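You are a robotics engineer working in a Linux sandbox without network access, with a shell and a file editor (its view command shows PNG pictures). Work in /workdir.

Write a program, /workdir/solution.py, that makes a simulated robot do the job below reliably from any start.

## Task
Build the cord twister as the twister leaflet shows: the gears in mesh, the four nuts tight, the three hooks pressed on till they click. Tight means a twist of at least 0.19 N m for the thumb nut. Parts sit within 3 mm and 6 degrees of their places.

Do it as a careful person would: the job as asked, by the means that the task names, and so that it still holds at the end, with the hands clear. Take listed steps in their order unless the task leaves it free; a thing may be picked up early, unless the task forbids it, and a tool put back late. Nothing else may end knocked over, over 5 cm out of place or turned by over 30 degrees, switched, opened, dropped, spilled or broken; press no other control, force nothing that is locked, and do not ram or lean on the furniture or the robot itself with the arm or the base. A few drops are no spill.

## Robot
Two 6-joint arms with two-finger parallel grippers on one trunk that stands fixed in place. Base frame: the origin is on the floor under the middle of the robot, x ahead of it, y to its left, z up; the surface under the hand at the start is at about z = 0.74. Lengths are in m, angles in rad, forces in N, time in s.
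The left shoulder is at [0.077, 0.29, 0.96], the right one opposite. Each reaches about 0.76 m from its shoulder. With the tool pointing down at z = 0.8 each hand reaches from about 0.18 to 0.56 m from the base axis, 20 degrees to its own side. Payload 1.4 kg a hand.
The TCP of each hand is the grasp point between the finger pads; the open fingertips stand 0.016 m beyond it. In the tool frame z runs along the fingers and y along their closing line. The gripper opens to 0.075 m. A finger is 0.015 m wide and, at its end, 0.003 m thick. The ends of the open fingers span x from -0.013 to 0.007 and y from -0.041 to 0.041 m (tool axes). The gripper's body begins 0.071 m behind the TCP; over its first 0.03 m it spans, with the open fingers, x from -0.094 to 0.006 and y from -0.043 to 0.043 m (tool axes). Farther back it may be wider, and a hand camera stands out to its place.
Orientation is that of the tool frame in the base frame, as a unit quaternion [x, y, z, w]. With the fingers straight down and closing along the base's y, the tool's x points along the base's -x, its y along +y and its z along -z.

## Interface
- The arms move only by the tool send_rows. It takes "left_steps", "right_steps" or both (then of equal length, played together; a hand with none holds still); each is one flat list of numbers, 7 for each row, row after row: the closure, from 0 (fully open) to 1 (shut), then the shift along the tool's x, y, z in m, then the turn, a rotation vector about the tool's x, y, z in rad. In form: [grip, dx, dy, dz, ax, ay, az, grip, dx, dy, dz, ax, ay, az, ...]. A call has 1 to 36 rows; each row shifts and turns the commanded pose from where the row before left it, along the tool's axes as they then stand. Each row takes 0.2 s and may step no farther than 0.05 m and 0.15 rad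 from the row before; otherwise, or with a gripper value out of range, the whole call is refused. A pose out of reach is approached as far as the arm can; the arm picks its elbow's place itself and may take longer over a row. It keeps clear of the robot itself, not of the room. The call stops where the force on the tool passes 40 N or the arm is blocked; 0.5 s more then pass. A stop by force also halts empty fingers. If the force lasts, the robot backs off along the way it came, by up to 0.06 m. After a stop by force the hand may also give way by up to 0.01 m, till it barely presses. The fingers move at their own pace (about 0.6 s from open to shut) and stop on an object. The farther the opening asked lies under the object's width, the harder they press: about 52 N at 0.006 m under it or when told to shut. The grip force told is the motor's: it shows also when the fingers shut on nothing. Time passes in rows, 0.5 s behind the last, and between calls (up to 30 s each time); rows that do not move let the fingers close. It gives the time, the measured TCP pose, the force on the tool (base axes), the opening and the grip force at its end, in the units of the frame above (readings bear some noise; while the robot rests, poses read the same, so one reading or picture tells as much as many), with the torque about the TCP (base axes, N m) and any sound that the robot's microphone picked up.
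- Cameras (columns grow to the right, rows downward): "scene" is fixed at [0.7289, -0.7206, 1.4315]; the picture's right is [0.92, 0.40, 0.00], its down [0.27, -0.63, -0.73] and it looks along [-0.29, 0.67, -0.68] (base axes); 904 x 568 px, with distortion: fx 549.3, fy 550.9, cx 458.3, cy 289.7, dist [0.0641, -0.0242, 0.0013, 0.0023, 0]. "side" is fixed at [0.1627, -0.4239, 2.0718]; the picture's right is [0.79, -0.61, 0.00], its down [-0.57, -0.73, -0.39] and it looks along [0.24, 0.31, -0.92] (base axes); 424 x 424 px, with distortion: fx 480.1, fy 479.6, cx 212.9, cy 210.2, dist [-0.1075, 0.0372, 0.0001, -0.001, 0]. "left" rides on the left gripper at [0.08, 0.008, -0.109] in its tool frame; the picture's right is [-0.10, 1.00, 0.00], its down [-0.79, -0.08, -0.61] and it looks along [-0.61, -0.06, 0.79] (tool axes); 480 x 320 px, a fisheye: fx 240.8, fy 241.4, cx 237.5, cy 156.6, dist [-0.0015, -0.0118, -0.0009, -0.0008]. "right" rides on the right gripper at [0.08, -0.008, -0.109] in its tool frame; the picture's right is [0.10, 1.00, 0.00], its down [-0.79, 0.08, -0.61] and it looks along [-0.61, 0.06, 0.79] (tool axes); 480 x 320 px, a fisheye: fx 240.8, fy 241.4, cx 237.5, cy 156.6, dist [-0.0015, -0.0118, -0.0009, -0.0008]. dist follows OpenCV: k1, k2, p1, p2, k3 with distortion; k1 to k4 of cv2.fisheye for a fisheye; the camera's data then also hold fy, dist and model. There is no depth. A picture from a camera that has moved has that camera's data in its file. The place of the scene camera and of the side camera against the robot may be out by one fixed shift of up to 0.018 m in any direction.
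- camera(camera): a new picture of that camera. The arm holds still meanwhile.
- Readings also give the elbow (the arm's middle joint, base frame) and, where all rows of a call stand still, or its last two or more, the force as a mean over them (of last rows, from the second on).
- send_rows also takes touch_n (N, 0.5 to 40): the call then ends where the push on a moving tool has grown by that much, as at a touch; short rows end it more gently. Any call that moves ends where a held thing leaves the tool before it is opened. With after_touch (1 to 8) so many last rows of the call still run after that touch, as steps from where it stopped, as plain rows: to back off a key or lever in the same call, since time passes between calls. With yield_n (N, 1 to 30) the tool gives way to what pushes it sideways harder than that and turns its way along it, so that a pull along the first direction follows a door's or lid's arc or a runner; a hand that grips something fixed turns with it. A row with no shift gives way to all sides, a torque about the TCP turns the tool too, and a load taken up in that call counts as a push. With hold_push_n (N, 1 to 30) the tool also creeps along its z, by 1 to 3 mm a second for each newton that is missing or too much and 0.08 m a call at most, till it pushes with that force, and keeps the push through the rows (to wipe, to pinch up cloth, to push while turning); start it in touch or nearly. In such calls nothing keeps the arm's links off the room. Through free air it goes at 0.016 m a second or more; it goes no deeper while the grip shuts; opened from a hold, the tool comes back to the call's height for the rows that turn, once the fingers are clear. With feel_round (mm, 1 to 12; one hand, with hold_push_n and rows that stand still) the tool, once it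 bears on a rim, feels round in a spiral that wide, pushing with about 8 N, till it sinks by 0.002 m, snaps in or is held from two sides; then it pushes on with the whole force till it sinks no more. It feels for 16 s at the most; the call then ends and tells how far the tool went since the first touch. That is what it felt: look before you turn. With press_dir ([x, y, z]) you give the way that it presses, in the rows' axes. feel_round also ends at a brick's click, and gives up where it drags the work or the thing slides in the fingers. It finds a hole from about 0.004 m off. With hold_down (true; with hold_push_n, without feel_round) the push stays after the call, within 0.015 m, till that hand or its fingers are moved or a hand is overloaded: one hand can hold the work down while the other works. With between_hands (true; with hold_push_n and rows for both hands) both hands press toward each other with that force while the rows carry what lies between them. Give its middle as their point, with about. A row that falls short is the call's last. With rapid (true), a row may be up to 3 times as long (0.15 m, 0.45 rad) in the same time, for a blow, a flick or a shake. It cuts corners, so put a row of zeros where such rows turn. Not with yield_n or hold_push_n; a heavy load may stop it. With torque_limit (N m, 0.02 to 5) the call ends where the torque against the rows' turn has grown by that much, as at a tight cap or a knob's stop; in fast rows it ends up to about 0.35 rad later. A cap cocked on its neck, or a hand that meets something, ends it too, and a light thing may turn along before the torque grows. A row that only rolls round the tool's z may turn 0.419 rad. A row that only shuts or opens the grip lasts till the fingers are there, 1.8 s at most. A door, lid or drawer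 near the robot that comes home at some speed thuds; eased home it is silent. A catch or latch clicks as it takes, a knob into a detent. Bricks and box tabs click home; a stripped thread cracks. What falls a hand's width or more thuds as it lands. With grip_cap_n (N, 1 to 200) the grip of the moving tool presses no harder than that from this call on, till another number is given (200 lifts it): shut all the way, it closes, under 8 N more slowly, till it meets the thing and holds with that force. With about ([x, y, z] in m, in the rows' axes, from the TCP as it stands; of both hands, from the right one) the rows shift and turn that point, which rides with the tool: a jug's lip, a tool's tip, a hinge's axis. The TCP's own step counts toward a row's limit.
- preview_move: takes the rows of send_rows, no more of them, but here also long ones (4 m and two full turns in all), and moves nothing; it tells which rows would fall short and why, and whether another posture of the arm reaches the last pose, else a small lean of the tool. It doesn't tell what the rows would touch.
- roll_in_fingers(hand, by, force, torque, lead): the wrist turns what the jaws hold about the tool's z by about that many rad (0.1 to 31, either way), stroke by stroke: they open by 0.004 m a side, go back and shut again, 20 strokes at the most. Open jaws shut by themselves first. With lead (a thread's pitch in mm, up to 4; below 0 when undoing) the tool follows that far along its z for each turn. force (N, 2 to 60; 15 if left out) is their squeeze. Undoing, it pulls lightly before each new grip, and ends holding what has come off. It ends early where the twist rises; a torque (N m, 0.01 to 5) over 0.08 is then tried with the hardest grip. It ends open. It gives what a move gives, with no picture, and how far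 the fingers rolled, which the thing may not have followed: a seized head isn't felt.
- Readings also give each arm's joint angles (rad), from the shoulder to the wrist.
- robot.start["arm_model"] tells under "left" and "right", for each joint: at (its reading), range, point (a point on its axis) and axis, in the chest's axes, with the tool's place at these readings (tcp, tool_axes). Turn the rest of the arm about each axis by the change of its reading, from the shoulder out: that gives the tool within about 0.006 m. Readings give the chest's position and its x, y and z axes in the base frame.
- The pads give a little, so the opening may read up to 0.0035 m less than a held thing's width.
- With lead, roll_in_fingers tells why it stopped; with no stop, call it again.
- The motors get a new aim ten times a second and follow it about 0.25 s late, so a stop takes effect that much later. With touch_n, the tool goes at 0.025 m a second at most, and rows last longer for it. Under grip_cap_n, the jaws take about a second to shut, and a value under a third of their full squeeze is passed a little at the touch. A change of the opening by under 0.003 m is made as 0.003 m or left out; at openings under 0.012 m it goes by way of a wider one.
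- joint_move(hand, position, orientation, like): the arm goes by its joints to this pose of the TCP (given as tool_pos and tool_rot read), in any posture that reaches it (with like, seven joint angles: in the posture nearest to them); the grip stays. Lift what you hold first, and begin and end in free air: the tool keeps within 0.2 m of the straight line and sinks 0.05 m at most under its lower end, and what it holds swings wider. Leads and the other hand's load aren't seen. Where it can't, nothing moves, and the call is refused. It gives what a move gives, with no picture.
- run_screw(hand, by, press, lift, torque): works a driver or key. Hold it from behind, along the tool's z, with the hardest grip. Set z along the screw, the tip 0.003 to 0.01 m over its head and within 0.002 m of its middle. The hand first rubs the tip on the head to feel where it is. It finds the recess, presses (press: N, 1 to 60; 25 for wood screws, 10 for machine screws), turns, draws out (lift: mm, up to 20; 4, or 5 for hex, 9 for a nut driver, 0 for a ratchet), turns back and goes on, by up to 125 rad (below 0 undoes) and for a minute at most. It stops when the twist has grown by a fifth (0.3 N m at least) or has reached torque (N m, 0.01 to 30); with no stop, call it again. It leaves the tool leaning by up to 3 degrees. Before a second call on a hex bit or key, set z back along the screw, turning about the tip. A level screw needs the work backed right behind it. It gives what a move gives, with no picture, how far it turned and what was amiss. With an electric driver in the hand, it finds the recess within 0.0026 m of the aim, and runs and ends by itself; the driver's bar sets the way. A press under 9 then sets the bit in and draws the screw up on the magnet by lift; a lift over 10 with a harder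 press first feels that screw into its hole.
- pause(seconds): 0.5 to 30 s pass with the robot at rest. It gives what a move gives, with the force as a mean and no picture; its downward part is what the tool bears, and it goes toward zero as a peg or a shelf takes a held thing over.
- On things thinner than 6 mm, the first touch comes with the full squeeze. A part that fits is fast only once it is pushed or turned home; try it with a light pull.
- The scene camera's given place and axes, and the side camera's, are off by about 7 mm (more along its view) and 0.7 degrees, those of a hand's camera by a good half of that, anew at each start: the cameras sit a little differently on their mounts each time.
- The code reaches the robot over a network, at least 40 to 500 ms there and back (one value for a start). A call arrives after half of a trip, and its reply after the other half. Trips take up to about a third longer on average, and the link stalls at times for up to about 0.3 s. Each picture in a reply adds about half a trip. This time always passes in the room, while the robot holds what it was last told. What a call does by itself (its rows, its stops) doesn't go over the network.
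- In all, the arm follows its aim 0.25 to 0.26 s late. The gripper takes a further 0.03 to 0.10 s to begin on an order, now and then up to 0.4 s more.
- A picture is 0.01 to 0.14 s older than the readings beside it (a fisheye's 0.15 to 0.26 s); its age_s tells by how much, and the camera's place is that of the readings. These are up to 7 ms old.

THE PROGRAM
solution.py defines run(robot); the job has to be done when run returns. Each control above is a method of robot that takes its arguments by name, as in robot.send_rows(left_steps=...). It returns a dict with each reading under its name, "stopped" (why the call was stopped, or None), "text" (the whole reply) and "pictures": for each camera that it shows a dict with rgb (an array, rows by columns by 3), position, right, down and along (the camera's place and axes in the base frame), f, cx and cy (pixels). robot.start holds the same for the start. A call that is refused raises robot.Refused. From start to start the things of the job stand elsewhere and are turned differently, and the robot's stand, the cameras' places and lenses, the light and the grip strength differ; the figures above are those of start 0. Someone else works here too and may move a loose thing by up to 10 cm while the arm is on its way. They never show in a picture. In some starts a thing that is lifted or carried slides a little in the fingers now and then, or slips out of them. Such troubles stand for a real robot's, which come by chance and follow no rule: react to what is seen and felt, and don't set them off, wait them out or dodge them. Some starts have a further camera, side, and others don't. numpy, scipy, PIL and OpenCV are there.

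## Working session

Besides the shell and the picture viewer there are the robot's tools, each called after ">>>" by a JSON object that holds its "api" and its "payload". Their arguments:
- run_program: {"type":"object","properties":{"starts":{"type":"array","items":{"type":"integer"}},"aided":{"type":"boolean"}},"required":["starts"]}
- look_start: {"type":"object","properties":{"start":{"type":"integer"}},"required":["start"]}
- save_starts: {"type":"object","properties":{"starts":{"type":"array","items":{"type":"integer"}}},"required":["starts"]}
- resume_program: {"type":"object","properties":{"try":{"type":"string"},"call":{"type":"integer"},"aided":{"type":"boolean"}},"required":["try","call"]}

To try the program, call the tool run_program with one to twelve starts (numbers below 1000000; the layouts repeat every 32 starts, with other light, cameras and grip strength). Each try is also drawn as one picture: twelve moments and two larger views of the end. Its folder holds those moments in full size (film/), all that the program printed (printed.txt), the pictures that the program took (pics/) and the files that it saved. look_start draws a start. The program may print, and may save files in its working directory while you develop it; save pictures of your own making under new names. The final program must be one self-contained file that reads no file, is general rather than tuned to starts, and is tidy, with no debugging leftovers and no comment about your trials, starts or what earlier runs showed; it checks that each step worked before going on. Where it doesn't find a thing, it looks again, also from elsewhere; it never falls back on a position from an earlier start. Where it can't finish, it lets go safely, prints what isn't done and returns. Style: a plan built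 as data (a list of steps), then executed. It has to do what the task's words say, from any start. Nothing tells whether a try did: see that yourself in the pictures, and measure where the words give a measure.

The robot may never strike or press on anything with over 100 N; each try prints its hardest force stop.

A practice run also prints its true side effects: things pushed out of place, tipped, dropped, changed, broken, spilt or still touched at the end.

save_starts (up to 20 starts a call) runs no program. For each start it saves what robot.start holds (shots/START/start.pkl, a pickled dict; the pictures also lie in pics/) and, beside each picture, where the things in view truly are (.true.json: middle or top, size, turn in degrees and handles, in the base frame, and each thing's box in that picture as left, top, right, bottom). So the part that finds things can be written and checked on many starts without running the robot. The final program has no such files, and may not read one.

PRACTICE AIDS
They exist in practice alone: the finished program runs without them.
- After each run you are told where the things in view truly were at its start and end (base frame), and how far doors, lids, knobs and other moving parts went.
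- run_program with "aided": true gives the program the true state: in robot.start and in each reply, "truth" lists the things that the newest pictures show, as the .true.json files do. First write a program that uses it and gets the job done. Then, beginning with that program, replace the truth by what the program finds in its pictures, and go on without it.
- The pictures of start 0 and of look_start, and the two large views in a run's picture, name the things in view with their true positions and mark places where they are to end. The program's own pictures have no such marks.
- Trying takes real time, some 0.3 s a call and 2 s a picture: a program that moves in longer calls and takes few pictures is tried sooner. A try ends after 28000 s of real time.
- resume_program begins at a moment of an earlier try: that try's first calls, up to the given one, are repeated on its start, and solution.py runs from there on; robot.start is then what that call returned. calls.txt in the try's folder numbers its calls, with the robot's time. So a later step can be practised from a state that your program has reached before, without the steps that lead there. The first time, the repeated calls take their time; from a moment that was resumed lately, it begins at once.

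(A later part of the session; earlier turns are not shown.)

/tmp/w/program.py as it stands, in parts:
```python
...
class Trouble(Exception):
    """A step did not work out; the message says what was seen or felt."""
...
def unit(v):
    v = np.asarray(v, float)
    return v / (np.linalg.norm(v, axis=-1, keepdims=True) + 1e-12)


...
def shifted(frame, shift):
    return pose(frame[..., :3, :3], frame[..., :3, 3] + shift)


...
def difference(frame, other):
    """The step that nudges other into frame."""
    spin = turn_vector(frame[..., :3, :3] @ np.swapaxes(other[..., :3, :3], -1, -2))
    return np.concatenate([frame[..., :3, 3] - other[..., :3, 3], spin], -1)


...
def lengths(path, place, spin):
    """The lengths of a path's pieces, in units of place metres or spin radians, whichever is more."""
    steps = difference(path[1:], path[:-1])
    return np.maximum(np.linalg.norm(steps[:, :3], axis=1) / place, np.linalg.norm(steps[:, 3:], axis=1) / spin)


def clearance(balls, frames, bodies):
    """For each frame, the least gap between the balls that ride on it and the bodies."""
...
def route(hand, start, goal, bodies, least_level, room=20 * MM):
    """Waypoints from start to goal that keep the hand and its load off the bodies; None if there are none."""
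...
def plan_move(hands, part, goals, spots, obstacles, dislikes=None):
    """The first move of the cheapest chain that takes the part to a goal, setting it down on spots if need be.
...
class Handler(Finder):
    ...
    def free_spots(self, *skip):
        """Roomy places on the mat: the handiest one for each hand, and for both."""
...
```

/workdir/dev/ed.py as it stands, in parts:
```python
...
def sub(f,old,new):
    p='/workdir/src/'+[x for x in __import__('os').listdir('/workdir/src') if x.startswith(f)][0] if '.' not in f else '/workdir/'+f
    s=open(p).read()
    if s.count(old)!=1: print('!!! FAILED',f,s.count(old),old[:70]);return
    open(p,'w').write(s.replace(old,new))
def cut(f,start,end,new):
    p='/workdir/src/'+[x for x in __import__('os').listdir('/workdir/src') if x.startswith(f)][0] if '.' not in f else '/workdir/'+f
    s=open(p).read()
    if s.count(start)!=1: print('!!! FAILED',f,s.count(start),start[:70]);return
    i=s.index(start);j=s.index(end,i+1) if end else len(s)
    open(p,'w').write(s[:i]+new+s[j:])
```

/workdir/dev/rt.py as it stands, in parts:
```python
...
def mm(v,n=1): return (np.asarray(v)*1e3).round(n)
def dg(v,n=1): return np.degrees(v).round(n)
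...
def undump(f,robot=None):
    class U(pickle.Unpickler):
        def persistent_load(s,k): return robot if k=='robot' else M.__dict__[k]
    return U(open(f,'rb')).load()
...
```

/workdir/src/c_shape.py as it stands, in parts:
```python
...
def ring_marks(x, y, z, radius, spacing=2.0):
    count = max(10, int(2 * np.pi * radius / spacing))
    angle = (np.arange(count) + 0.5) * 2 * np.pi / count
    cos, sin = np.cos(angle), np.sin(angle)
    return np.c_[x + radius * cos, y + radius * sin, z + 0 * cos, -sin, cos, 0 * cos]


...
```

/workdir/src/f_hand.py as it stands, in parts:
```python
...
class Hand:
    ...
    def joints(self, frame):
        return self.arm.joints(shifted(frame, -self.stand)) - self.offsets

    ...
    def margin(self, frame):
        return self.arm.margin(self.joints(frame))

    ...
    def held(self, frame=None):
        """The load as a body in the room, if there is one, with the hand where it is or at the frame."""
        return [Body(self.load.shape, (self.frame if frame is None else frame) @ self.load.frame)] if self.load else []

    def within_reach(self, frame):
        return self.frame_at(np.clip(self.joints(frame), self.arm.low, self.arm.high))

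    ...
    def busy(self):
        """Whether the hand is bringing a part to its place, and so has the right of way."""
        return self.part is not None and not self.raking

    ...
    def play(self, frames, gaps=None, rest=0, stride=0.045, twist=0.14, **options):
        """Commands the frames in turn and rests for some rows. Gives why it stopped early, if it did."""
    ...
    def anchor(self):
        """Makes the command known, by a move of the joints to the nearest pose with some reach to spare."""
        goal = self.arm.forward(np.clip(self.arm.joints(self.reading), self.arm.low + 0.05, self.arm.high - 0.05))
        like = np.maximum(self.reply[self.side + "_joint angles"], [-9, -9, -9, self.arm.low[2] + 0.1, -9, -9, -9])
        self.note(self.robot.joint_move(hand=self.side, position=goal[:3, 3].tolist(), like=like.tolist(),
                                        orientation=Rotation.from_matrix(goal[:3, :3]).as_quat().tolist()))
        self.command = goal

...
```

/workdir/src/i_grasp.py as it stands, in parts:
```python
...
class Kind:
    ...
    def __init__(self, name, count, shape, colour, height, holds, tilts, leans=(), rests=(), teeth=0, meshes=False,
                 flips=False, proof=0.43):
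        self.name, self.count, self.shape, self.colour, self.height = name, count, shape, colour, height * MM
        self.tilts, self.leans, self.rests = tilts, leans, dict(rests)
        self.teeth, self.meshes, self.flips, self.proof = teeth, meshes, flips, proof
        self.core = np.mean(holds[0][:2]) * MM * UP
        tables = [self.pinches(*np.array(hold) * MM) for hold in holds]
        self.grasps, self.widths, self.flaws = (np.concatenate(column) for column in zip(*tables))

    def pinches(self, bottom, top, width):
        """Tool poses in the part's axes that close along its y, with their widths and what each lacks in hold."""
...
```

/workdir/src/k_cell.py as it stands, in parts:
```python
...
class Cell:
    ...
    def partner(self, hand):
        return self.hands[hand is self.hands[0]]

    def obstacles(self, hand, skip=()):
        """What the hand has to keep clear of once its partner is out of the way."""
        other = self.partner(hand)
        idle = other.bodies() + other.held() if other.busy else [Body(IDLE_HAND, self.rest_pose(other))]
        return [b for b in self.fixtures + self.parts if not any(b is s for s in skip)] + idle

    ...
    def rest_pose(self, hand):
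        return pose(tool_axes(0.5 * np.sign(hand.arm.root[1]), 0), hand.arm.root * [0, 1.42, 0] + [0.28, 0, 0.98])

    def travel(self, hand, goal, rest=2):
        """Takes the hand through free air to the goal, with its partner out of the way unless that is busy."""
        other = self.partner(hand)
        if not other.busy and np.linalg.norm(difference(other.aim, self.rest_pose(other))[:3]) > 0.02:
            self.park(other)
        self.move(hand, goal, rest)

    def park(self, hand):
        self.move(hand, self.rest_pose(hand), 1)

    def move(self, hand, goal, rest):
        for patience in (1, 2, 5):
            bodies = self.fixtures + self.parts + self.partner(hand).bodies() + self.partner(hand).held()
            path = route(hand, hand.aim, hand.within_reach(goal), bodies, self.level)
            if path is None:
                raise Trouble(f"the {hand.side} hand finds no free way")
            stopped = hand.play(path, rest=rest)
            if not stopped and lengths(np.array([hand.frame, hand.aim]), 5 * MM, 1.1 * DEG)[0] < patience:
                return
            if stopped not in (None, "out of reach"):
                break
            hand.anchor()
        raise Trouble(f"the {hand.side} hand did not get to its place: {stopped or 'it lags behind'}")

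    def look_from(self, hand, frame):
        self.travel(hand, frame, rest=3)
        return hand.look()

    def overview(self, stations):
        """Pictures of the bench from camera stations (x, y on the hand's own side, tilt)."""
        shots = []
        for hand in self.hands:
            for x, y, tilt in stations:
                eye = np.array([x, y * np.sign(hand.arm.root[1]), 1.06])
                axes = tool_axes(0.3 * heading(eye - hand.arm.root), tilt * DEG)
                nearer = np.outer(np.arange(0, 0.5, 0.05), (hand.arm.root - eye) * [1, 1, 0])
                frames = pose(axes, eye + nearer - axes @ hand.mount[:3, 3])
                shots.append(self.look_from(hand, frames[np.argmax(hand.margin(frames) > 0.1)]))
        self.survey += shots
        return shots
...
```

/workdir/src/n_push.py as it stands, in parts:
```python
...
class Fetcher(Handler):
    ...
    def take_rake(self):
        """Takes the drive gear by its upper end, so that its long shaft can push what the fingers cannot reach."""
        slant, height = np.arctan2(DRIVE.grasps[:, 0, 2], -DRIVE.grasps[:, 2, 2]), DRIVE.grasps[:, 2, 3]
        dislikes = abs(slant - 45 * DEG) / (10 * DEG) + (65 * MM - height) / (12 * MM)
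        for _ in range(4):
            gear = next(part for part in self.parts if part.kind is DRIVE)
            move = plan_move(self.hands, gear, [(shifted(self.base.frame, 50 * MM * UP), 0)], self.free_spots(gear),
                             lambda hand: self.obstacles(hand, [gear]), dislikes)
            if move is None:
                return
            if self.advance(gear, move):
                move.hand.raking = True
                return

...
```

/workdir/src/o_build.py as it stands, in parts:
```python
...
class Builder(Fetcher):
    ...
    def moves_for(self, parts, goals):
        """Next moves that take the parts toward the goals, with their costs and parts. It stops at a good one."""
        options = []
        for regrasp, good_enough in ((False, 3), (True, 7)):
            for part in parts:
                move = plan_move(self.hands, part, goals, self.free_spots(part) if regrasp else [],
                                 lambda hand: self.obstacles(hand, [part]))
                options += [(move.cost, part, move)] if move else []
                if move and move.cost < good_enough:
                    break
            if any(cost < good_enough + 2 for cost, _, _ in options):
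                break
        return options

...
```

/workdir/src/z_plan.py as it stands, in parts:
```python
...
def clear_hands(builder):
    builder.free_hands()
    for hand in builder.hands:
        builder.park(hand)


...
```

```bash
cd /workdir && cat src/d_parts.py dev/h.py; cat build.py
```

```text
# ---------------------------------------------------------------- the kit (mm)

TABLE_LEVEL, MAT_LEVEL, PLATE_LEVEL = 0.740, 0.748, 0.778
SHAFT_CIRCLE = 40.5
BUSHES = [(0.0, 0.0)] + [(SHAFT_CIRCLE * np.cos(a), SHAFT_CIRCLE * np.sin(a)) for a in np.radians([0, 120, 240])]
STUDS = [(58.0, 58.0), (58.0, -58.0), (-58.0, 58.0), (-58.0, -58.0)]
BUSH_TOP, STUD_TOP = 12.2, 54.3

BASE = Shape(
    cylinders=[(x, y, 0, BUSH_TOP, 9.3) for x, y in BUSHES] + [(x, y, 0, STUD_TOP, 2.8) for x, y in STUDS],
    hulls=[box((-78, -78, -8), (78, 78, 0))],
    marks=[square_marks(78, 78, 0), square_marks(78, 78, -8)]
    + [ring_marks(x, y, z, r) for x, y in BUSHES for z, r in ((0, 9.3), (BUSH_TOP, 9.3), (BUSH_TOP, 3.5))],
    sides=[(x, y, 0, BUSH_TOP, 9.3) for x, y in BUSHES])


def gear_shape(teeth, root, tip, bottom, top, hub_top, height):
    hub, shaft = 7.9, 3.7
    flank = np.array([(root, -2.15), (tip, -1.0), (tip, 1.0), (root, 2.15)])
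    marks = [ring_marks(0, 0, z, r) for z, r in ((top, hub), (hub_top, hub), (hub_top, shaft), (height, 2.3))]
    hulls = []
    for spin in about("z", np.arange(teeth) * 2 * np.pi / teeth):
        faces = [np.c_[flank, [z] * 4] @ spin.T for z in (bottom, top)]
        hulls.append(np.vstack(faces))
        for a, b, c, d in faces:
            marks += [path_marks([a, b]), path_marks([c, d]), np.r_[(b + c) / 2, unit(c - b)][None]]
    round_parts = [(0, 0, 0, height, shaft), (0, 0, top, hub_top, hub)]
    return Shape(round_parts + [(0, 0, bottom, top, root)], hulls, marks,
                 sides=[(0, 0, 1, bottom, shaft), round_parts[1], (0, 0, hub_top, height - 2, shaft)],
                 bulk=Shape(round_parts + [(0, 0, bottom, top, tip)]))


DRIVE_GEAR = gear_shape(20, 22.0, 27.0, 34.0, 43.2, 54.5, 70.0)
DRIVE_DISC = Shape([(0, 0, 34, 43.2, 25.5), (0, 0, 43.2, 54.5, 7.9)])
SMALL_GEAR = gear_shape(12, 12.0, 16.9, 11.7, 20.8, 32.2, 52.0)
SPACER = Shape([(0, 0, 0, 35.5, 7.9)], marks=[ring_marks(0, 0, z, r) for z in (0, 35.5) for r in (7.9, 3.8)])
NUT = Shape([(0, 0, 0, 6, 6.9), (0, 0, 6, 14, 12.4)],
            marks=[ring_marks(0, 0, z, r) for z, r in ((0, 3.1), (0, 6.9), (6, 6.9), (6, 12.4), (14, 12.4), (14, 3.1))])
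HOOK = Shape([(0, 0, 0, 17, 8.7)], marks=[ring_marks(0, 0, z, r) for z, r in ((0, 3.9), (0, 8.7), (17, 8.7))],
             wire=[(0, 0, 17), (0, 0, 23.5)] + [(6.9 * np.cos(a), 0, 33.2 + 6.9 * np.sin(a))
                                                for a in np.radians(np.arange(-45, 176, 20))],
             bulk=Shape([(0, 0, 0, 17, 8.7), (0, 0, 17, 25, 1.5), (0, 0, 25, 41, 8)]))
COVER = Shape(
    cylinders=[(0, 0, 4, 22.5, 10.8)], hulls=[box((-72, -72, 0), (72, 72, 4))],
    marks=[square_marks(72, 72, 0), square_marks(72, 72, 4)]
    + [ring_marks(0, 0, z, r) for z, r in ((4, 10.8), (22.5, 10.8), (22.5, 4.3))]
    + [ring_marks(x, y, 4, 3.7) for x, y in STUDS] + [ring_marks(x, y, 4, 6.9) for x, y in BUSHES[1:]])
SHAFT_END = Shape([(0, 0, 41, 51, 3.7)], marks=[ring_marks(0, 0, 52.5, 2.3)])
TWISTER = Shape(hulls=[box((-72, -72, 0), (72, 72, 58))])

# The work station, in the axes of the base.
MAT = Shape(hulls=[box((-205, -322, -60), (125, 320, -30))])
STOPS = Shape(hulls=[box((-82, -82, -30), (82, 82, -21))])
RACK = Shape(hulls=[box((-171, 155, -30), (85, 195.5, 8))])
RACK_HOLES = [(-25, 175), (-85, 175), (-145, 175)]
RAILS = Shape(hulls=[box((-25, -268, -30), (95, -180, -14))])
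LEAFLET = Shape(hulls=[[(x, y, z) for y in (-212, 212) for x, z in ((0, 0), (158, 276), (212, 0))]])
LEAFLET_PLACE = np.array([175, 38, -36]) * MM
TABLE = Shape(hulls=[box((-245, -1000, -136), (1000, 1000, -38))])

# The robot's own stand, in the robot's axes.
STAND = Shape(cylinders=[(60, y, 850, 1000, 75) for y in (-300, 300)],
              hulls=[box((-100, -450, 794), (177, 450, 866)), box((-100, -125, 600), (125, 125, 808))])
# full-plan harness with logs and checkpoints. set RESUME={start:(try,step)} / STOP before exec
exec(open('/workdir/dev/rt.py').read())
START=int(os.getcwd().split('start')[-1])
def _things(r):
    t=r.last_truth;return t['things'] if isinstance(t,dict) else (t or [])
def nearest_truth(r,kind,c):
    T=[t for t in _things(r) if KINDS_BY.get(t['name']) is kind]
    if not T: return 'no truth'
    t=min(T,key=lambda t:np.linalg.norm(np.array(t['centre'])-c));return f"TRUE {mm(np.array(t['centre'])-c,0)} tilt {t['tilt']} yaw {t['yaw']}"
def wrapfn(owner,name,after=None,before=None,quiet=False):
    f=getattr(owner,name)
    def g(*a,**k):
        if before: before(*a,**k)
        v=VERBOSE[0];t0=time.process_time()
        if quiet: VERBOSE[0]=0
        try: r=f(*a,**k)
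        finally: VERBOSE[0]=v
        if after: after(r,time.process_time()-t0,*a,**k)
        return r
    g.__name__=f.__name__;g.__qualname__=f.__qualname__;g.__module__=f.__module__;setattr(owner,name,g)
def ov(shot,body,others,tag):
    n=len(TRACKS);TRACKS.append(0);os.makedirs('ov',exist_ok=True)
    half=min(200,int(max(body.shape.radius*1.3,.03)*240/np.linalg.norm(body.middle-shot.eye)));z=max(2,int(round(150/half)))
    im=draw(shot,[body],z,others,centre=body.middle,half=half,gamma=.75);cv2.putText(im,f'{n} {tag}',(3,14),0,.5,(0,255,255));cv2.imwrite(f'ov/{n:03d}.jpg',im);return n
def tiltof(T): return round(float(np.degrees(np.arctan2(-T[2,0],-T[2,2]))))
def _id(r,t,kind,place,level,shots,others):
    n=[ov(s,_track(Body(kind.shape,r[0].frame,spread(.003,.01)),s,others)[0],others,f'id {r[1]:.2f}') for s in shots]
    os.makedirs('id',exist_ok=True);dump((kind,place,level,shots,others,_things(ROBOT[0])),f'id/{n[0]:03d}.pkl')
    say(f'  IDENT ov{n} {kind.name} at {mm(r[0].middle,0)} asked {mm(place,0)} sc {r[1]:.2f} tilt {dg(np.arccos(r[0].frame[2,2]),0)} head {dg(heading(r[0].frame[:3,2]),0)} {t:.1f}s',nearest_truth(ROBOT[0],kind,r[0].middle))
wrapfn(M,'identify',_id,quiet=True);wrapfn(M,'follow',quiet=True)
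def _pm(m,t,hands,part,goals,spots,obs,dis=None):
    if spots or goals[0][0] is not part.frame or not is_easy(m): say(f'  PLAN {part.kind.name} at {mm(part.middle,0)} spots {len(spots)} {t:.1f}s ->',m and f'{m.hand.side} cost {m.cost:.1f} w {m.width*1e3:.0f} tilt {tiltof(m.pick)}>{tiltof(m.put)} final {m.final} to {mm(m.goal[:3,3],0)}')
wrapfn(M,'plan_move',_pm)
_ins={}
def _insb(c,hand,shot):
    _ins['f']=hand.load.frame;os.makedirs('ins',exist_ok=True);dump((hand.load,hand.part.kind,shot,c.others(),_things(ROBOT[0])),f'ins/{len(TRACKS):03d}.pkl')
def _insa(r,t,c,hand,shot):
    v=shot.from_tool();o=[Body(b.shape,inverse(shot.tool)@b.frame) for b in c.others()];sc,sh=v.match(hand.load,o)
    say(f'  INSPECT ov{ov(v,hand.load,o,"held")} sc {sc:.2f} sh {sh:.2f} moved {pdiff(hand.load.frame,_ins["f"])} at {mm(hand.load.frame[:3,3])} tilt {dg(np.arccos((shot.tool@hand.load.frame)[2,2]))}',nearest_truth(ROBOT[0],hand.part.kind,apply(shot.tool,hand.load.middle)))
wrapfn(M.Handler,'inspect',_insa,_insb,quiet=True)
def _ga(r,t,c,part,seat,shot,high):
    B=_sb[0];_l=max(LASTT[-3:],key=lambda e:e[1]);_lt=((inverse(B)@_l[0].frame)[:3,3]-seat.place,_l[1]);b=Body(part.shape,B@inverse(c.base.frame)@part.frame)
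    say(f'  GAUGE ov{ov(shot,b,c.others(part),"gauge")} {part.kind.name} {r} h {mm(_lt[0][2])} sc {_lt[1]:.2f}/ {shot.match(b,c.others(part))[0]:.2f}',nearest_truth(ROBOT[0],part.kind,part.middle))
wrapfn(M.Builder,'gauge',_ga,quiet=True)
_sb=[None]
def _sba(r,t,c,shot): _sb[0]=r.frame;say('  SIGHT',pdiff(r.frame,c.base.frame),mm(np.sqrt(np.diag(r.doubt))[:3]))
wrapfn(M.Builder,'sight_base',_sba,quiet=True)
def _wa(r,t,c,h,s):
    o=c.partner(h);e=apply(o.frame,o.mount[:3,3]);e1=apply(h.frame,h.mount[:3,3]);m=h.held()[0].middle;NOTE.append('W' if r else 'noW')
    say(f'  WATCH {r} {t:.1f}s dist {mm(np.linalg.norm(m-e),0)} elev {dg(np.arcsin(unit(e-m)[2]),0)} apart {dg(np.arccos(unit(e-m)@unit(e1-m)),0)}')
wrapfn(M.Builder,'watch',_wa)
wrapfn(M.Builder,'cross_check',before=lambda c,h,s,b,shot:(os.makedirs('cc',exist_ok=True),dump((c,h.side,s,b,shot),f'cc/{len(TRACKS):03d}.pkl'),say('  CROSS')))
wrapfn(M.Builder,'sight_seat',lambda r,t,c,s,shot:s.kind is STRAND_HOOK and say('  SHAFT',pdiff(r,_sb[0])),quiet=True)
wrapfn(M.Builder,'plan_strokes',lambda r,t,c,n:say(f'  STROKES {r[0].side} tilt {tiltof(r[1])} at {mm(r[1][:3,3])} {dg(r[2])}..{dg(r[3])} {t:.1f}s'))
wrapfn(M.Builder,'line_up',lambda r,t,c,h,s,tool,height,w:say('  LINED',pdiff(h.frame,r)))
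wrapfn(M.Builder,'slide_on',lambda r,t,c,h,s,tool,rest:say('  SLID',r,pdiff(h.frame,tool),'rest',mm(rest)))
wrapfn(M.Builder,'click_on',lambda r,t,c,h,tool:(say('  CLICK',r,pdiff(h.frame,tool)),NOTE.append('snap' if r else 'JAM')))
wrapfn(M.Builder,'enter',lambda r,t,c,h,rim:(say('  ENTER',r,pdiff(h.frame@h.load.frame,rim@h.load.frame),'F',h.force),NOTE.append(h.part.kind.name[-3:] if r else 'x')))
def _pp(f,t,c,p): say(f'  PUSH {p.kind.name} at {mm(apply(inverse(c.base.frame),p.middle),0)} {t:.0f}s',f and f'{f[0].hand.side} gap {f[0].gap} tilt {dg(np.arccos(-f[1][2,2]),0)} q {dg(f[0].hand.joints(f[1]),0)} by {mm(f[2],0)} rod {f[0].hand.load and dg(np.arccos((f[1]@f[0].hand.load.frame)[2,2]),0)}');NOTE.append(('rake' if f[0].hand.part else 'push') if f else 'nopush')
wrapfn(M,'plan_push',_pp)
_easef=M.Hand.ease
def _ease(h):
    if h.load is not None: say('  EASE F',h.force,'axis',dg((h.frame@h.load.frame)[:2,2]),'z',mm((h.frame@h.load.frame)[:3,3]))
    _easef(h)
_ease.__name__='ease';M.Hand.ease=_ease
wrapfn(M.Builder,'jiggle',before=lambda c,h,r,t:(say('  JIGGLE',mm(r)),NOTE.append('jig')))
_lowf=M.Hand.lower
def _low(h,bottom,step=.0025,line=None):
    if line is None: return _lowf(h,bottom,step)
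    tr=[];go=h.go
    def g(*a,**k): go(*a,**k);tr.append(difference(h.frame@h.load.frame,line@h.load.frame))
    h.go=g
    try: r=_lowf(h,bottom,step,line)
    finally: del h.go
    fr=[d for d in tr if d[2]>-.001] or tr[:1]
    say(f'  TAP {h.part.kind.name} {"blocked" if r else "IN"} free {mm(fr[-1][:3])} {dg(fr[-1][3:])} end {mm(tr[-1][:3])} tilt {tiltof(h.frame)}');return r
_low.__name__='lower';M.Hand.lower=_low
ROBOT=[None];NOTE=[]
def _print(*a): say('!!!',*a);print(f'#{ROBOT[0].n}',*a)
M.print=_print
def run(robot):
    t0=time.time();res=globals().get('RESUME',{}).get(START);VERBOSE[0]=2
    if res:
        d=f'/workdir/runs/{res[0]}_start{START}';n=int([l for l in open(d+'/log.txt') if l.startswith(f'== checkpoint {res[1]} ')][-1].split()[4])
        robot=Spy(robot,n);builder,k=undump(f'{d}/cp_{res[1]}.pkl',robot),res[1]
        plan=builder.plan
        for h in builder.hands: h.__dict__.setdefault('raking',False)
    else:
        robot=Spy(robot);builder=Builder(robot);plan=builder.plan=[s for s in M.make_plan() if not globals().get('SKIP',lambda n:False)(s[0])];k=0
    ROBOT[0]=robot
    try:
        if 'experiment' in globals(): return experiment(robot,builder,plan)
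        while plan and k<globals().get('STOP',99):
            dump(builder,f'cp_{k}.pkl');say(f'== checkpoint {k} call {robot.n} {plan[0][0]} real {time.time()-t0:.0f} cpu {time.process_time():.0f} MB {__import__("resource").getrusage(0).ru_maxrss//1024}')
            if not M.carry_out(builder,*plan[0]): break
            plan.pop(0);k+=1
        dump(builder,f'cp_{k}e.pkl');say(f'== checkpoint {k}e call {robot.n}')
        M.carry_out(builder,'clear',M.clear_hands)
    except Exception:
        say(traceback.format_exc());print(traceback.format_exc().split('\n')[-2:])
    print('left',len(plan),plan and plan[0][0],' '.join(NOTE),f'calls {robot.n} real {time.time()-t0:.0f} cpu {time.process_time():.0f} MB {__import__("resource").getrusage(0).ru_maxrss//1024}')
import glob
src=''.join(open(f).read() for f in sorted(glob.glob('/workdir/src/*.py')))
import re
src=re.sub(r'\n+(# -{20,})',r'\n\n\n\1',src)
open('/workdir/solution.py','w').write(src)
print(src.count('\n'),'lines')
```

```bash
cd /workdir && cat dev/off.py; cat dev/lg.sh; tail -30 runs/036_start35/log.txt | cut -c1-220; ls runs/036_start35 | head -50
```

```text
import os;os.makedirs('/tmp/w',exist_ok=True);os.chdir('/tmp/w')
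exec(open('/workdir/dev/rt.py').read())
def upright_crop(s,c,half,n=200,gamma=.75):
    w=unit(c-s.eye);r=unit(np.cross(w,UP));d=np.cross(w,r)
    xs=np.linspace(-half,half,n);Y,X=np.meshgrid(xs,xs,indexing='ij')
    im=s.sample(s.pixels(c+X[...,None]*r+Y[...,None]*d),s.rgb,cv2.INTER_CUBIC)[:,:,::-1].copy()
    im=(255*(im/255.)**gamma).astype(np.uint8)
    cv2.putText(im,'%d'%np.degrees(np.arcsin(-w[2])),(2,12),0,.4,(0,255,255));return im
#!/bin/bash
# lg.sh run_start from_cp to_cp [width]
awk -v a="== checkpoint $2 " -v b="== checkpoint $3 " 'index($0,a)==1{p=1} index($0,b)==1{p=0} p' /workdir/runs/$1/log.txt | grep -v "^#" | sed 's/  */ /g; s/\[ /[/g; s/ \]/]/g' | cut -c1-${4:-170}
#1010 t=1947.8 send_rows l 3  p=[562.4  86.  843.9] F=[-1.8, -0.4, -0.3] T=[-0.01, 0.02, 0.01] w=16.6 g=55.2 
#1011 t=1949.2 send_rows l 3  p=[563.3  85.  843.7] F=[-1.3, 1.2, 1.5] T=[0.02, 0.01, -0.01] w=16.6 g=54.9 
#1012 t=1950.6 send_rows l 3  p=[564.4  85.3 843.5] F=[-2.4, 0.5, 3.1] T=[0.04, 0.01, 0.01] w=16.6 g=55.1 
  TAP hook blocked free [-0.1  0.9 -0.7] [0.2 0.5 0.1] end [ 3.2 -1.  -2.2] tilt 77
#1013 t=1952.2 send_rows l 4  p=[563.6  85.3 842.7] F=[0.6, 0.2, 3.0] T=[-0.04, 0.0, -0.01] w=16.6 g=54.7 
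#1014 t=1954.0 send_rows l 5  p=[559.8  87.3 834.8] F=[4.4, -2.7, 2.9] T=[-0.09, -0.1, -0.01] w=16.6 g=55.2 
  EASE F [ 4.4 -2.7  2.9] axis [-0.   0.2] z [565.8  83.6 824. ]
#1015 t=1956.0 send_rows l 6  p=[561.7  86.6 837.6] F=[-1.1, 0.4, 0.0] T=[0.0, -0.01, 0.0] w=16.6 g=54.4 
  ENTER True [ 0.1  0.5 -7.4]mm [0.1 0.3 0.1]deg F [-1.1  0.4  0. ]
#1016 t=1957.3 send_rows l 3  p=[561.   85.5 835.7] F=[0.1, 0.4, 1.4] T=[-0.04, 0.02, -0.01] w=16.6 g=54.9 
#1017 t=1959.1 send_rows l 5  p=[561.2  87.6 834.3] F=[0.8, -0.8, 3.8] T=[-0.03, -0.01, -0.01] w=16.6 g=55.3 
#1018 t=1960.7 send_rows l 4  p=[559.5  87.1 833. ] F=[3.1, -1.0, 5.0] T=[-0.07, -0.05, 0.02] w=16.6 g=55.5 
#1019 t=1962.5 send_rows l 5  p=[558.7  87.6 830.4] F=[5.3, -2.3, 5.8] T=[-0.09, -0.16, -0.03] w=16.6 g=55.3 
#1020 t=1964.3 send_rows l 5  p=[555.9  89.7 826. ] F=[4.4, -1.7, 13.3] T=[-0.05, -0.12, 0.01] w=16.6 g=55.0 
#1021 t=1965.7 send_rows l 3  p=[557.   88.8 825.3] F=[-0.5, -0.7, 15.9] T=[-0.04, -0.05, 0.04] w=16.6 g=55.3 heard: snap
  EASE F [-0.5 -0.7 15.9] axis [ 0.5 -0.6] z [565.1  84.8 818.6]
#1022 t=1968.7 send_rows l 11  p=[561.3  86.2 834.5] F=[-2.7, 1.0, 1.5] T=[0.05, 0.07, 0.03] w=16.6 g=55.3 
  CLICK True [-0.5  0.1 -0.7]mm [0.2 0.4 0.5]deg
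#1023 t=1970.1 send_rows l 2  p=[561.2  86.1 834.4] F=[0.0, -0.5, 1.1] T=[-0.04, -0.02, -0.03] w=27.7 g=0.1 
#1024 t=1972.5 send_rows l 8  p=[560.9  87.2 866.5] F=[-0.4, -0.4, 0.0] T=[-0.01, 0.01, -0.01] w=27.7 g=0.1 
#1025 camera left
  SIGHT [-1.   0.7  0.8]mm [-0.1 -0.3 -0. ]deg [1.  0.4 0.2]
  GAUGE ov194 hook True h -1.7 sc 0.67/ 0.33 TRUE [ 2. -2.  1.] tilt 0 yaw -20.0
== checkpoint 20e call 1025
!!! clear: the left hand finds no free way
!!! clear: the left hand finds no free way
!!! clear: the left hand finds no free way
!!! clear: the left hand finds no free way
!!! clear: the left hand finds no free way
!!! clear: the left hand finds no free way
calls.txt
cc
cp_0.pkl
cp_1.pkl
cp_10.pkl
cp_11.pkl
cp_12.pkl
cp_13.pkl
cp_14.pkl
cp_15.pkl
cp_16.pkl
cp_17.pkl
cp_18.pkl
cp_19.pkl
cp_2.pkl
cp_20e.pkl
cp_3.pkl
cp_4.pkl
cp_5.pkl
cp_6.pkl
cp_7.pkl
cp_8.pkl
cp_9.pkl
film
film.png
id
ins
log.txt
ov
pics
printed.txt
program.py
solution.py
```

```bash
cd /workdir && for s in 35 51 47 53 43 44 61 34; do echo "== $s"; grep -E "PLAN hook|TAP hook|CLICK|WATCH|checkpoint 1[789]|!!!" runs/036_start$s/log.txt | awk '/checkpoint 17/{f=1} f' | cut -c1-150 | grep -vE "TAP hook blocked" | head -30; done
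```

```text
== 35
== checkpoint 17 call 827 press hook 1 on real 1811 cpu 154 MB 546
  PLAN hook at [441. 157. 757.] spots 0 0.9s -> left cost 3.3 w 17 tilt -10>80 final True to [629. 118. 821.]
  PLAN hook at [532. 354. 756.] spots 0 0.0s -> None
  PLAN hook at [401. 327. 756.] spots 0 1.0s -> None
  CLICK True [-0.3  0.1  0.1]mm [-0.  -0.7 -0.4]deg
== checkpoint 18 call 863 press hook 2 on real 1878 cpu 157 MB 546
  PLAN hook at [532. 354. 756.] spots 0 0.0s -> None
  PLAN hook at [401. 327. 756.] spots 0 1.0s -> None
  PLAN hook at [532. 354. 756.] spots 3 0.4s -> left cost 5.2 w 17 tilt 0>0 final False to [399.   8. 756.]
  PLAN hook at [414.  -6. 756.] spots 0 0.2s -> right cost 1.4 w 17 tilt -15>75 final True to [568. 153. 821.]
  WATCH True 0.3s dist 259.0 elev 32.0 apart 114.0
  CLICK True [-2.3  1.3 -1.7]mm [-0.9  0.4  0.1]deg
== checkpoint 19 call 944 press hook 3 on real 2007 cpu 165 MB 546
  PLAN hook at [401. 327. 756.] spots 0 1.2s -> None
  PLAN hook at [401. 327. 756.] spots 3 1.6s -> left cost 5.2 w 17 tilt 0>0 final False to [410. 134. 756.]
  PLAN hook at [416. 112. 756.] spots 0 0.2s -> left cost 1.4 w 17 tilt -15>75 final True to [568.  82. 821.]
  WATCH True 0.4s dist 260.0 elev 30.0 apart 107.0
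  CLICK True [-0.5  0.1 -0.7]mm [0.2 0.4 0.5]deg
!!! clear: the left hand finds no free way
!!! clear: the left hand finds no free way
!!! clear: the left hand finds no free way
!!! clear: the left hand finds no free way
!!! clear: the left hand finds no free way
!!! clear: the left hand finds no free way
== 51
== checkpoint 17 call 904 press hook 1 on real 1937 cpu 190 MB 551
  PLAN hook at [763. 308. 748.] spots 0 0.0s -> None
  PLAN hook at [378. 211. 756.] spots 0 0.2s -> left cost 3.1 w 17 tilt 55>-35 final True to [628. 114. 821.]
  PLAN hook at [361. 432. 760.] spots 0 0.2s -> left cost 0.4 w 17 tilt 35>35 final True to [628. 114. 821.]
  TAP hook IN free [-1.3  0.1 -0.1] [ 0.   0.4 -0.1] end [-0.5 -0.5 -8.2] tilt 33
  CLICK True [-0.3  0.4 -2.1]mm [-0.1  0.1 -0.2]deg
== checkpoint 18 call 936 press hook 2 on real 1980 cpu 191 MB 551
  PLAN hook at [378. 211. 756.] spots 0 0.2s -> left cost 2.4 w 17 tilt 50>-40 final True to [567. 148. 821.]
  CLICK True [-2.7 -3.6 -3.1]mm [-0.6  0.  -0.1]deg
== checkpoint 19 call 969 press hook 3 on real 2036 cpu 192 MB 551
  PLAN hook at [763. 308. 748.] spots 0 0.0s -> None
  PLAN hook at [763. 308. 748.] spots 3 0.6s -> left cost 7.5 w 17 tilt 50>50 final False to [402. 128. 756.]
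  PLAN hook at [414. 107. 757.] spots 0 0.2s -> left cost 1.4 w 17 tilt -15>75 final True to [567.  78. 821.]
  TAP hook IN free [-0.7 -0.4 -0.2] [-0.   0.3 -0.3] end [ 1.9 -0.1 -9.8] tilt 76
  CLICK True [0.  1.2 0. ]mm [-0.7 -0.1 -0.2]deg
== 47
== checkpoint 17 call 898 press hook 1 on real 1851 cpu 230 MB 536
  PLAN hook at [710. 317. 757.] spots 0 0.0s -> None
  PLAN hook at [789. 370. 737.] spots 0 0.0s -> None
  PLAN hook at [552. 461. 748.] spots 0 0.0s -> None
  PLAN hook at [710. 317. 757.] spots 3 1.0s -> left cost 8.6 w 17 tilt 35>35 final False to [407. 138. 756.]
  PLAN hook at [789. 370. 737.] spots 3 0.3s -> None
  PLAN hook at [552. 461. 748.] spots 3 0.7s -> left cost 5.5 w 17 tilt 5>5 final False to [407. 138. 756.]
  PLAN hook at [417. 121. 757.] spots 0 0.2s -> left cost 1.6 w 17 tilt -15>75 final True to [632. 109. 821.]
  TAP hook IN free [ 0.1 -0.1  1.5] [-0.   0.1 -0.1] end [-0.1 -0.3 -6.3] tilt 75
  CLICK True [-0.8 -1.6  0.5]mm [-0.2 -0.7 -0. ]deg
== checkpoint 18 call 957 press hook 2 on real 1931 cpu 238 MB 536
  PLAN hook at [710. 317. 757.] spots 0 0.0s -> None
  PLAN hook at [789. 370. 737.] spots 0 0.0s -> None
  PLAN hook at [710. 317. 757.] spots 3 0.9s -> left cost 8.5 w 17 tilt 35>35 final False to [ 412. -131.  756.]
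  PLAN hook at [789. 370. 737.] spots 3 0.3s -> None
  PLAN hook at [789. 370. 737.] spots 0 0.0s -> None
  PLAN hook at [ 428. -143.  757.] spots 0 0.2s -> right cost 1.3 w 17 tilt -10>80 final True to [571. 145. 821.]
!!! press hook 2 on: the hook is not where it was
  PLAN hook at [475. -95. 757.] spots 0 0.0s -> None
  PLAN hook at [789. 370. 737.] spots 0 0.0s -> None
  PLAN hook at [475. -95. 757.] spots 3 0.4s -> right cost 5.2 w 17 tilt 0>0 final False to [ 424. -163.  756.]
  PLAN hook at [789. 370. 737.] spots 0 0.1s -> None
  PLAN hook at [ 428. -139.  756.] spots 0 0.2s -> right cost 1.4 w 17 tilt -15>75 final True to [571. 145. 821.]
  WATCH True 0.3s dist 258.0 elev 32.0 apart 112.0
  CLICK True [-4.6  0.1 -1.3]mm [-0.4  0.  -0.3]deg
== checkpoint 19 call 1084 press hook 3 on real 2136 cpu 265 MB 536
  PLAN hook at [789. 370. 737.] spots 0 0.0s -> None
  PLAN hook at [789. 370. 737.] spots 3 0.3s -> None
!!! press hook 3 on: no hand can bring a hook to its place
  PLAN hook at [735. 280. 749.] spots 0 0.0s -> None
== 53
== checkpoint 17 call 758 press hook 1 on real 1504 cpu 130 MB 544
  PLAN hook at [590. 226. 756.] spots 0 0.2s -> left cost 1.9 w 17 tilt -10>80 final True to [638. 122. 821.]
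  WATCH True 0.1s dist 255.0 elev 38.0 apart 164.0
  CLICK True [-1.4 -0.6 -0.6]mm [ 0.3  0.5 -0. ]deg
== checkpoint 18 call 812 press hook 2 on real 1598 cpu 132 MB 544
  PLAN hook at [386. 279. 756.] spots 0 0.1s -> left cost 2.3 w 17 tilt 50>-40 final True to [577. 156. 821.]
  TAP hook IN free [-0.2 -0.2 -0.7] [ 0.1 -0.3 -0.3] end [-0.6 -0.2 -7.9] tilt -44
  CLICK True [-1.9  0.1 -7.6]mm [ 0.  -0.2 -0.6]deg
== checkpoint 19 call 847 press hook 3 on real 1647 cpu 133 MB 544
  PLAN hook at [645. 392. 756.] spots 0 0.1s -> left cost 4.1 w 17 tilt 50>-40 final True to [578.  86. 821.]
  WATCH True 0.3s dist 238.0 elev 1.0 apart 83.0
  CLICK False [-0.6  2.   1. ]mm [ 0.7 -0.6  0. ]deg
!!! press hook 3 on: the hook does not go into its place
  PLAN hook at [427. 127. 768.] spots 0 0.2s -> left cost 0.3 w 17 tilt 25>25 final True to [578.  86. 821.]
  CLICK True [-1.3 -1.4 -1.6]mm [ 0.   0.8 -0.3]deg
== 43
== checkpoint 17 call 795 press hook 1 on real 1550 cpu 140 MB 551
  PLAN hook at [389. 249. 756.] spots 0 0.0s -> None
  PLAN hook at [364. -38. 743.] spots 0 0.0s -> None
  PLAN hook at [484. 500. 748.] spots 0 0.3s -> left cost 3.9 w 17 tilt -10>80 final True to [628. 115. 821.]
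  WATCH True 0.2s dist 259.0 elev 37.0 apart 165.0
  CLICK True [-1.2 -1.3 -0. ]mm [ 0.4 -0.5 -0.3]deg
== checkpoint 18 call 908 press hook 2 on real 1747 cpu 146 MB 552
  PLAN hook at [389. 249. 756.] spots 0 0.2s -> left cost 2.3 w 17 tilt 55>-35 final True to [567. 150. 821.]
  WATCH False 0.3s dist 694.0 elev 18.0 apart 68.0
  CLICK False [-2.6 -0.7 -0.4]mm [-1.4  0.4  0.5]deg
  TAP hook IN free [-0.   0.4  0.6] [-0.1  0.1  0.1] end [ 0.2  0.6 -6.5] tilt -34
  CLICK False [-3.2  0.5 -0.1]mm [-1.3 -0.5  0.6]deg
  CLICK False [ 4.4 -1.5  4.6]mm [ 0.5 -1.7 -0.1]deg
!!! press hook 2 on: the hook does not go into its place
  PLAN hook at [414. 107. 768.] spots 0 0.2s -> left cost 0.3 w 17 tilt 20>20 final True to [567. 150. 821.]
  CLICK True [-0.5  0.6 -1.8]mm [-0.6  0.3 -0.3]deg
== checkpoint 19 call 1240 press hook 3 on real 2248 cpu 159 MB 552
  PLAN hook at [364. -38. 743.] spots 0 0.0s -> None
  PLAN hook at [364. -38. 743.] spots 3 0.3s -> None
  PLAN hook at [566. 353. 756.] spots 0 0.2s -> None
  PLAN hook at [566. 353. 756.] spots 3 0.7s -> left cost 5.4 w 17 tilt 5>5 final False to [402. 130. 756.]
  PLAN hook at [414. 111. 756.] spots 0 0.3s -> left cost 1.5 w 17 tilt -15>75 final True to [567.  80. 821.]
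  WATCH True 0.4s dist 231.0 elev 32.0 apart 116.0
  CLICK True [-1.1  0.8 -1.4]mm [-0.4 -0.1  1.4]deg
== 44
== checkpoint 17 call 717 press hook 1 on real 1512 cpu 122 MB 555
  PLAN hook at [465. 240. 756.] spots 0 0.2s -> None
  PLAN hook at [344. 265. 756.] spots 0 0.2s -> left cost 1.6 w 17 tilt -15>75 final True to [529.  16. 821.]
  TAP hook IN free [-0.1  0.7  1.2] [ 0.1 -0.1  0.1] end [-0.   0.2 -8.1] tilt 75
  CLICK True [-3.  -1.8  0.1]mm [-0.4 -0.7 -0.3]deg
== checkpoint 18 call 754 press hook 2 on real 1574 cpu 124 MB 555
  PLAN hook at [465. 240. 756.] spots 0 0.2s -> None
  PLAN hook at [354. 319. 756.] spots 0 0.2s -> left cost 2.0 w 17 tilt 50>-40 final True to [468.  50. 821.]
  CLICK True [-4.8 -0.3 -1. ]mm [-1.3  0.2  0.4]deg
== checkpoint 19 call 790 press hook 3 on real 1643 cpu 126 MB 555
  PLAN hook at [465. 240. 756.] spots 0 0.2s -> left cost 2.4 w 17 tilt 50>-40 final True to [468. -20. 821.]
  WATCH False 0.3s dist 511.0 elev 26.0 apart 57.0
  CLICK True [-3.1 -0.1 -2.8]mm [-0.3  0.4  0.1]deg
== 61
== checkpoint 17 call 966 press hook 1 on real 1954 cpu 267 MB 544
  PLAN hook at [445. 178. 756.] spots 0 0.7s -> None
  PLAN hook at [405. 198. 757.] spots 0 0.9s -> None
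  PLAN hook at [567. 454. 749.] spots 0 0.1s -> left cost 2.3 w 17 tilt 55>-35 final True to [537.  64. 821.]
  CLICK True [-1.5  0.5 -1.9]mm [ 0.3 -0.   0.3]deg
== checkpoint 18 call 1000 press hook 2 on real 2007 cpu 270 MB 544
  PLAN hook at [445. 178. 756.] spots 0 0.8s -> None
  PLAN hook at [405. 198. 757.] spots 0 1.0s -> None
  PLAN hook at [445. 178. 756.] spots 1 1.6s -> left cost 6.4 w 17 tilt 25>25 final False to [307.  15. 756.]
  PLAN hook at [405. 198. 757.] spots 0 0.9s -> None
  PLAN hook at [323.   2. 756.] spots 0 0.2s -> right cost 1.5 w 17 tilt -15>75 final True to [477.  99. 821.]
  CLICK True [-1.   1.2 -0.4]mm [ 0.6 -1.4 -0.3]deg
== checkpoint 19 call 1063 press hook 3 on real 2131 cpu 280 MB 544
  PLAN hook at [405. 198. 757.] spots 0 1.0s -> None
  PLAN hook at [405. 198. 757.] spots 1 2.2s -> left cost 6.8 w 17 tilt 10>10 final False to [326.  22. 756.]
  PLAN hook at [319.   3. 756.] spots 0 0.2s -> left cost 1.4 w 17 tilt -15>75 final True to [477.  29. 821.]
  WATCH True 0.4s dist 199.0 elev 22.0 apart 120.0
  TAP hook IN free [-0.6  0.1 -1. ] [-0.2  0.   0.1] end [ 0.7  0.1 -8.6] tilt 75
  CLICK True [ 0.   2.3 -0.2]mm [0.3 0.1 0.4]deg
== 34
== checkpoint 17 call 657 press hook 1 on real 1408 cpu 110 MB 521
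  PLAN hook at [385. 137. 756.] spots 0 1.6s -> right cost 4.0 w 17 tilt -10>80 final True to [577. 166. 821.]
  PLAN hook at [407. 387. 757.] spots 0 0.2s -> left cost 1.7 w 17 tilt -20>70 final True to [577. 166. 821.]
  TAP hook IN free [0.1 0.1 0.3] [-0.1  0.1 -0.1] end [ 1.4 -0.8 -7.2] tilt 70
  CLICK True [ 1.6 -0.1 -1. ]mm [ 0.1 -0.8 -0.5]deg
== checkpoint 18 call 694 press hook 2 on real 1472 cpu 113 MB 521
  PLAN hook at [385. 137. 756.] spots 0 1.3s -> left cost 3.2 w 17 tilt -10>80 final True to [516. 201. 821.]
  PLAN hook at [589. 505. 749.] spots 0 0.0s -> None
  TAP hook IN free [ 0.4  0.6 -0.3] [0.1 0.1 0.2] end [ 2.3  0.5 -7.1] tilt 80
  CLICK True [ 1.4 -0.8 -0.4]mm [-0.4 -1.2  0.1]deg
== checkpoint 19 call 728 press hook 3 on real 1540 cpu 115 MB 521
  PLAN hook at [589. 505. 749.] spots 0 0.0s -> None
  PLAN hook at [589. 505. 749.] spots 2 0.8s -> left cost 6.7 w 17 tilt 20>20 final False to [359. -40. 756.]
  PLAN hook at [374. -57. 756.] spots 0 0.2s -> right cost 1.5 w 17 tilt -15>75 final True to [516. 131. 821.]
  WATCH True 0.4s dist 259.0 elev 30.0 apart 106.0
  CLICK True [ 0.8 -1.7 -2.3]mm [ 0.6  0.3 -0.6]deg
```

```bash
cd /workdir && cat > dev/t71.py <<'EOF'
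exec(open('/workdir/dev/off.py').read())
c=undump('/workdir/runs/036_start35/cp_20e.pkl',None)
for h in c.hands: h.raking=False
h=c.hands[0];o=c.hands[1]
print(dg(h.joints(h.aim)),dg(h.arm.low),dg(h.arm.high),h.margin(h.aim),mm(o.aim[:3,3]),mm(h.aim[:3,3]))
bodies=c.fixtures+c.parts+o.bodies()
balls=h.balls(max(h.gap,h.width))
for b in bodies:
    g=clearance(balls,h.aim[None],[b])[0]
    if g<0.04: print(getattr(getattr(b,'kind',None),'name',None),mm(b.middle),mm(g))
print(route(h,h.aim,c.rest_pose(h),bodies,c.level) is None, route(o,o.aim,c.rest_pose(o),c.fixtures+c.parts+h.bodies(),c.level) is None)
print(route(h,h.aim,c.rest_pose(h),c.fixtures+c.parts,c.level) is None)
EOF
python dev/t71.py
```

```text
[-18.7  35.6 120.2 -49.5 -14.8   1.9] [-114.6  -85.1   31.5  -85.1  -85.1 -115.1] [114.6 115.1 172.1  85.1  85.1 115.1] 0.6219489029424388 [463.3  12.5 954.8] [556.8  90.  868.6]
None [588.3 117.6 801.1] 35.5
drive gear [588.3 117.6 791.1] 38.3
small gear [568.3  82.4 804.4] 30.2
cover [588.3 117.6 824.7] 26.2
thumb nut [530.5  59.2 830.7] 25.8
hook [567.9 152.5 841.4] 25.3
hook [568.3  82.4 841.4] 6.0
None [ 451.5  -70.9 1063. ] 0.4
True False
False
```

```bash
cd /workdir && cat > /tmp/e1.py <<'EOF'
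exec(open('/workdir/dev/ed.py').read())
cut('k_cell','    def travel(self, hand, goal, rest=2):','    def look_from(','''    def travel(self, hand, goal, rest=2):
        """Takes the hand through free air to the goal, with its partner out of the way unless that is busy."""
        other = self.partner(hand)
        if not other.busy and np.linalg.norm(difference(other.aim, self.rest_pose(other))[:3]) > 0.02:
            if self.way(other, self.rest_pose(other)) is None:
                self.park(hand)
            self.park(other)
        self.move(hand, goal, rest)

    def park(self, hand):
        self.move(hand, self.rest_pose(hand), 1)

    def way(self, hand, goal):
        """Waypoints from where the hand is to the goal, after a step aside if need be; None if there are none."""
        bodies = self.fixtures + self.parts + self.partner(hand).bodies() + self.partner(hand).held()
        balls = hand.balls(max(hand.gap, hand.width), hand.load)
        for aside in (0 * UP, -hand.aim[:3, 2], *unit(ring_marks(0, 0, 0.3, 1)[::2, :3])):
            steps = shifted(hand.aim, np.outer(np.arange(0, 70, 10), aside) * MM)
            gaps = clearance(balls, steps, bodies)
            if not aside.any() or hand.margin(steps).min() > 0 and gaps.min() > min(gaps[0], 4 * MM) - MM:
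                path = route(hand, steps[-1], hand.within_reach(goal), bodies, self.level)
                if path is not None:
                    return [*steps[1:]] * bool(aside.any()) + [*path]
        return None

    def move(self, hand, goal, rest):
        for patience in (1, 2, 5):
            path = self.way(hand, goal)
            if path is None:
                raise Trouble(f"the {hand.side} hand finds no free way")
            stopped = hand.play(path, rest=rest)
            if not stopped and lengths(np.array([hand.frame, hand.aim]), 5 * MM, 1.1 * DEG)[0] < patience:
                return
            if stopped not in (None, "out of reach"):
                break
            hand.anchor()
        raise Trouble(f"the {hand.side} hand did not get to its place: {stopped or 'it lags behind'}")

''')
sub('z_plan','''    for hand in builder.hands:
        builder.park(hand)
''','''    builder.travel(builder.hands[0], builder.rest_pose(builder.hands[0]))
''')
sub('i_grasp','''np.concatenate(column) for column in zip(*tables))
''','''np.concatenate(column) for column in zip(*tables))
        self.slants = np.arctan2(self.grasps[:, 0, 2], -self.grasps[:, 2, 2])
''')
sub('n_push','''        slant, height = np.arctan2(DRIVE.grasps[:, 0, 2], -DRIVE.grasps[:, 2, 2]), DRIVE.grasps[:, 2, 3]
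        dislikes = abs(slant - 45 * DEG) / (10 * DEG) + (65 * MM - height) / (12 * MM)
''','''        dislikes = abs(DRIVE.slants - 45 * DEG) / (10 * DEG) + (65 * MM - DRIVE.grasps[:, 2, 3]) / (12 * MM)
''')
sub('o_build','''        """Next moves that take the parts toward the goals, with their costs and parts. It stops at a good one."""
        options = []
        for regrasp, good_enough in ((False, 3), (True, 7)):
            for part in parts:
                move = plan_move(self.hands, part, goals, self.free_spots(part) if regrasp else [],
                                 lambda hand: self.obstacles(hand, [part]))
''','''        """Next moves that take the parts toward the goals, with their costs and parts. It stops at a good one.

        A hand that leans back has its camera right above its load, from where a hook hides its shaft.
        """
        options = []
        for regrasp, good_enough in ((False, 3), (True, 7)):
            for part in parts:
                dislikes = 5 * (part.kind is STRAND_HOOK) * (part.kind.slants < -12 * DEG)
                move = plan_move(self.hands, part, goals, self.free_spots(part) if regrasp else [],
                                 lambda hand: self.obstacles(hand, [part]), dislikes)
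''')
EOF
python /tmp/e1.py; cat dev/ed.py; grep -n "def ring_marks" -A8 src/c_shape.py; python dev/chk.py; cat >> dev/t71.py <<'EOF'
p=c.way(h,c.rest_pose(h));print(None if p is None else mm(np.array(p)[:,:3,3],0))
EOF
python dev/t71.py
```

```text
import sys
def sub(f,old,new):
    p='/workdir/src/'+[x for x in __import__('os').listdir('/workdir/src') if x.startswith(f)][0] if '.' not in f else '/workdir/'+f
    s=open(p).read()
    if s.count(old)!=1: print('!!! FAILED',f,s.count(old),old[:70]);return
    open(p,'w').write(s.replace(old,new))
def cut(f,start,end,new):
    p='/workdir/src/'+[x for x in __import__('os').listdir('/workdir/src') if x.startswith(f)][0] if '.' not in f else '/workdir/'+f
    s=open(p).read()
    if s.count(start)!=1: print('!!! FAILED',f,s.count(start),start[:70]);return
    i=s.index(start);j=s.index(end,i+1) if end else len(s)
    open(p,'w').write(s[:i]+new+s[j:])
22:def ring_marks(x, y, z, radius, spacing=2.0):
23-    count = max(10, int(2 * np.pi * radius / spacing))
24-    angle = (np.arange(count) + 0.5) * 2 * np.pi / count
25-    cos, sin = np.cos(angle), np.sin(angle)
26-    return np.c_[x + radius * cos, y + radius * sin, z + 0 * cos, -sin, cos, 0 * cos]
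27-
28-
29-def square_marks(half_x, half_y, z, spacing=4.0):
30-    corners = [(half_x * a, half_y * b, z) for a, b in ((1, 1), (-1, 1), (-1, -1), (1, -1), (1, 1))]
undefined {}
unused []
self.x undefined set()
attrs unused set()
long [1273, 1702, 1878, 2453] lines 2480
[-18.7  35.6 120.2 -49.5 -14.8   1.9] [-114.6  -85.1   31.5  -85.1  -85.1 -115.1] [114.6 115.1 172.1  85.1  85.1 115.1] 0.6219489029424388 [463.3  12.5 954.8] [556.8  90.  868.6]
None [588.3 117.6 801.1] 35.5
drive gear [588.3 117.6 791.1] 38.3
small gear [568.3  82.4 804.4] 30.2
cover [588.3 117.6 824.7] 26.2
thumb nut [530.5  59.2 830.7] 25.8
hook [567.9 152.5 841.4] 25.3
hook [568.3  82.4 841.4] 6.0
None [ 451.5  -70.9 1063. ] 0.4
True False
False
[[549.  95. 871.]
 [541. 100. 874.]
 [533. 106. 876.]
 [524. 111. 879.]
 [516. 116. 882.]
 [508. 121. 884.]
 [514. 139. 880.]
 [519. 161. 876.]
 [521. 183. 872.]
 [521. 203. 870.]
 [519. 223. 869.]
 [513. 254. 869.]
 [501. 284. 871.]
 [485. 313. 875.]
 [465. 339. 882.]
 [440. 363. 892.]
 [412. 384. 905.]
 [381. 401. 920.]
 [348. 414. 938.]
 [314. 422. 958.]
 [280. 426. 980.]]
```

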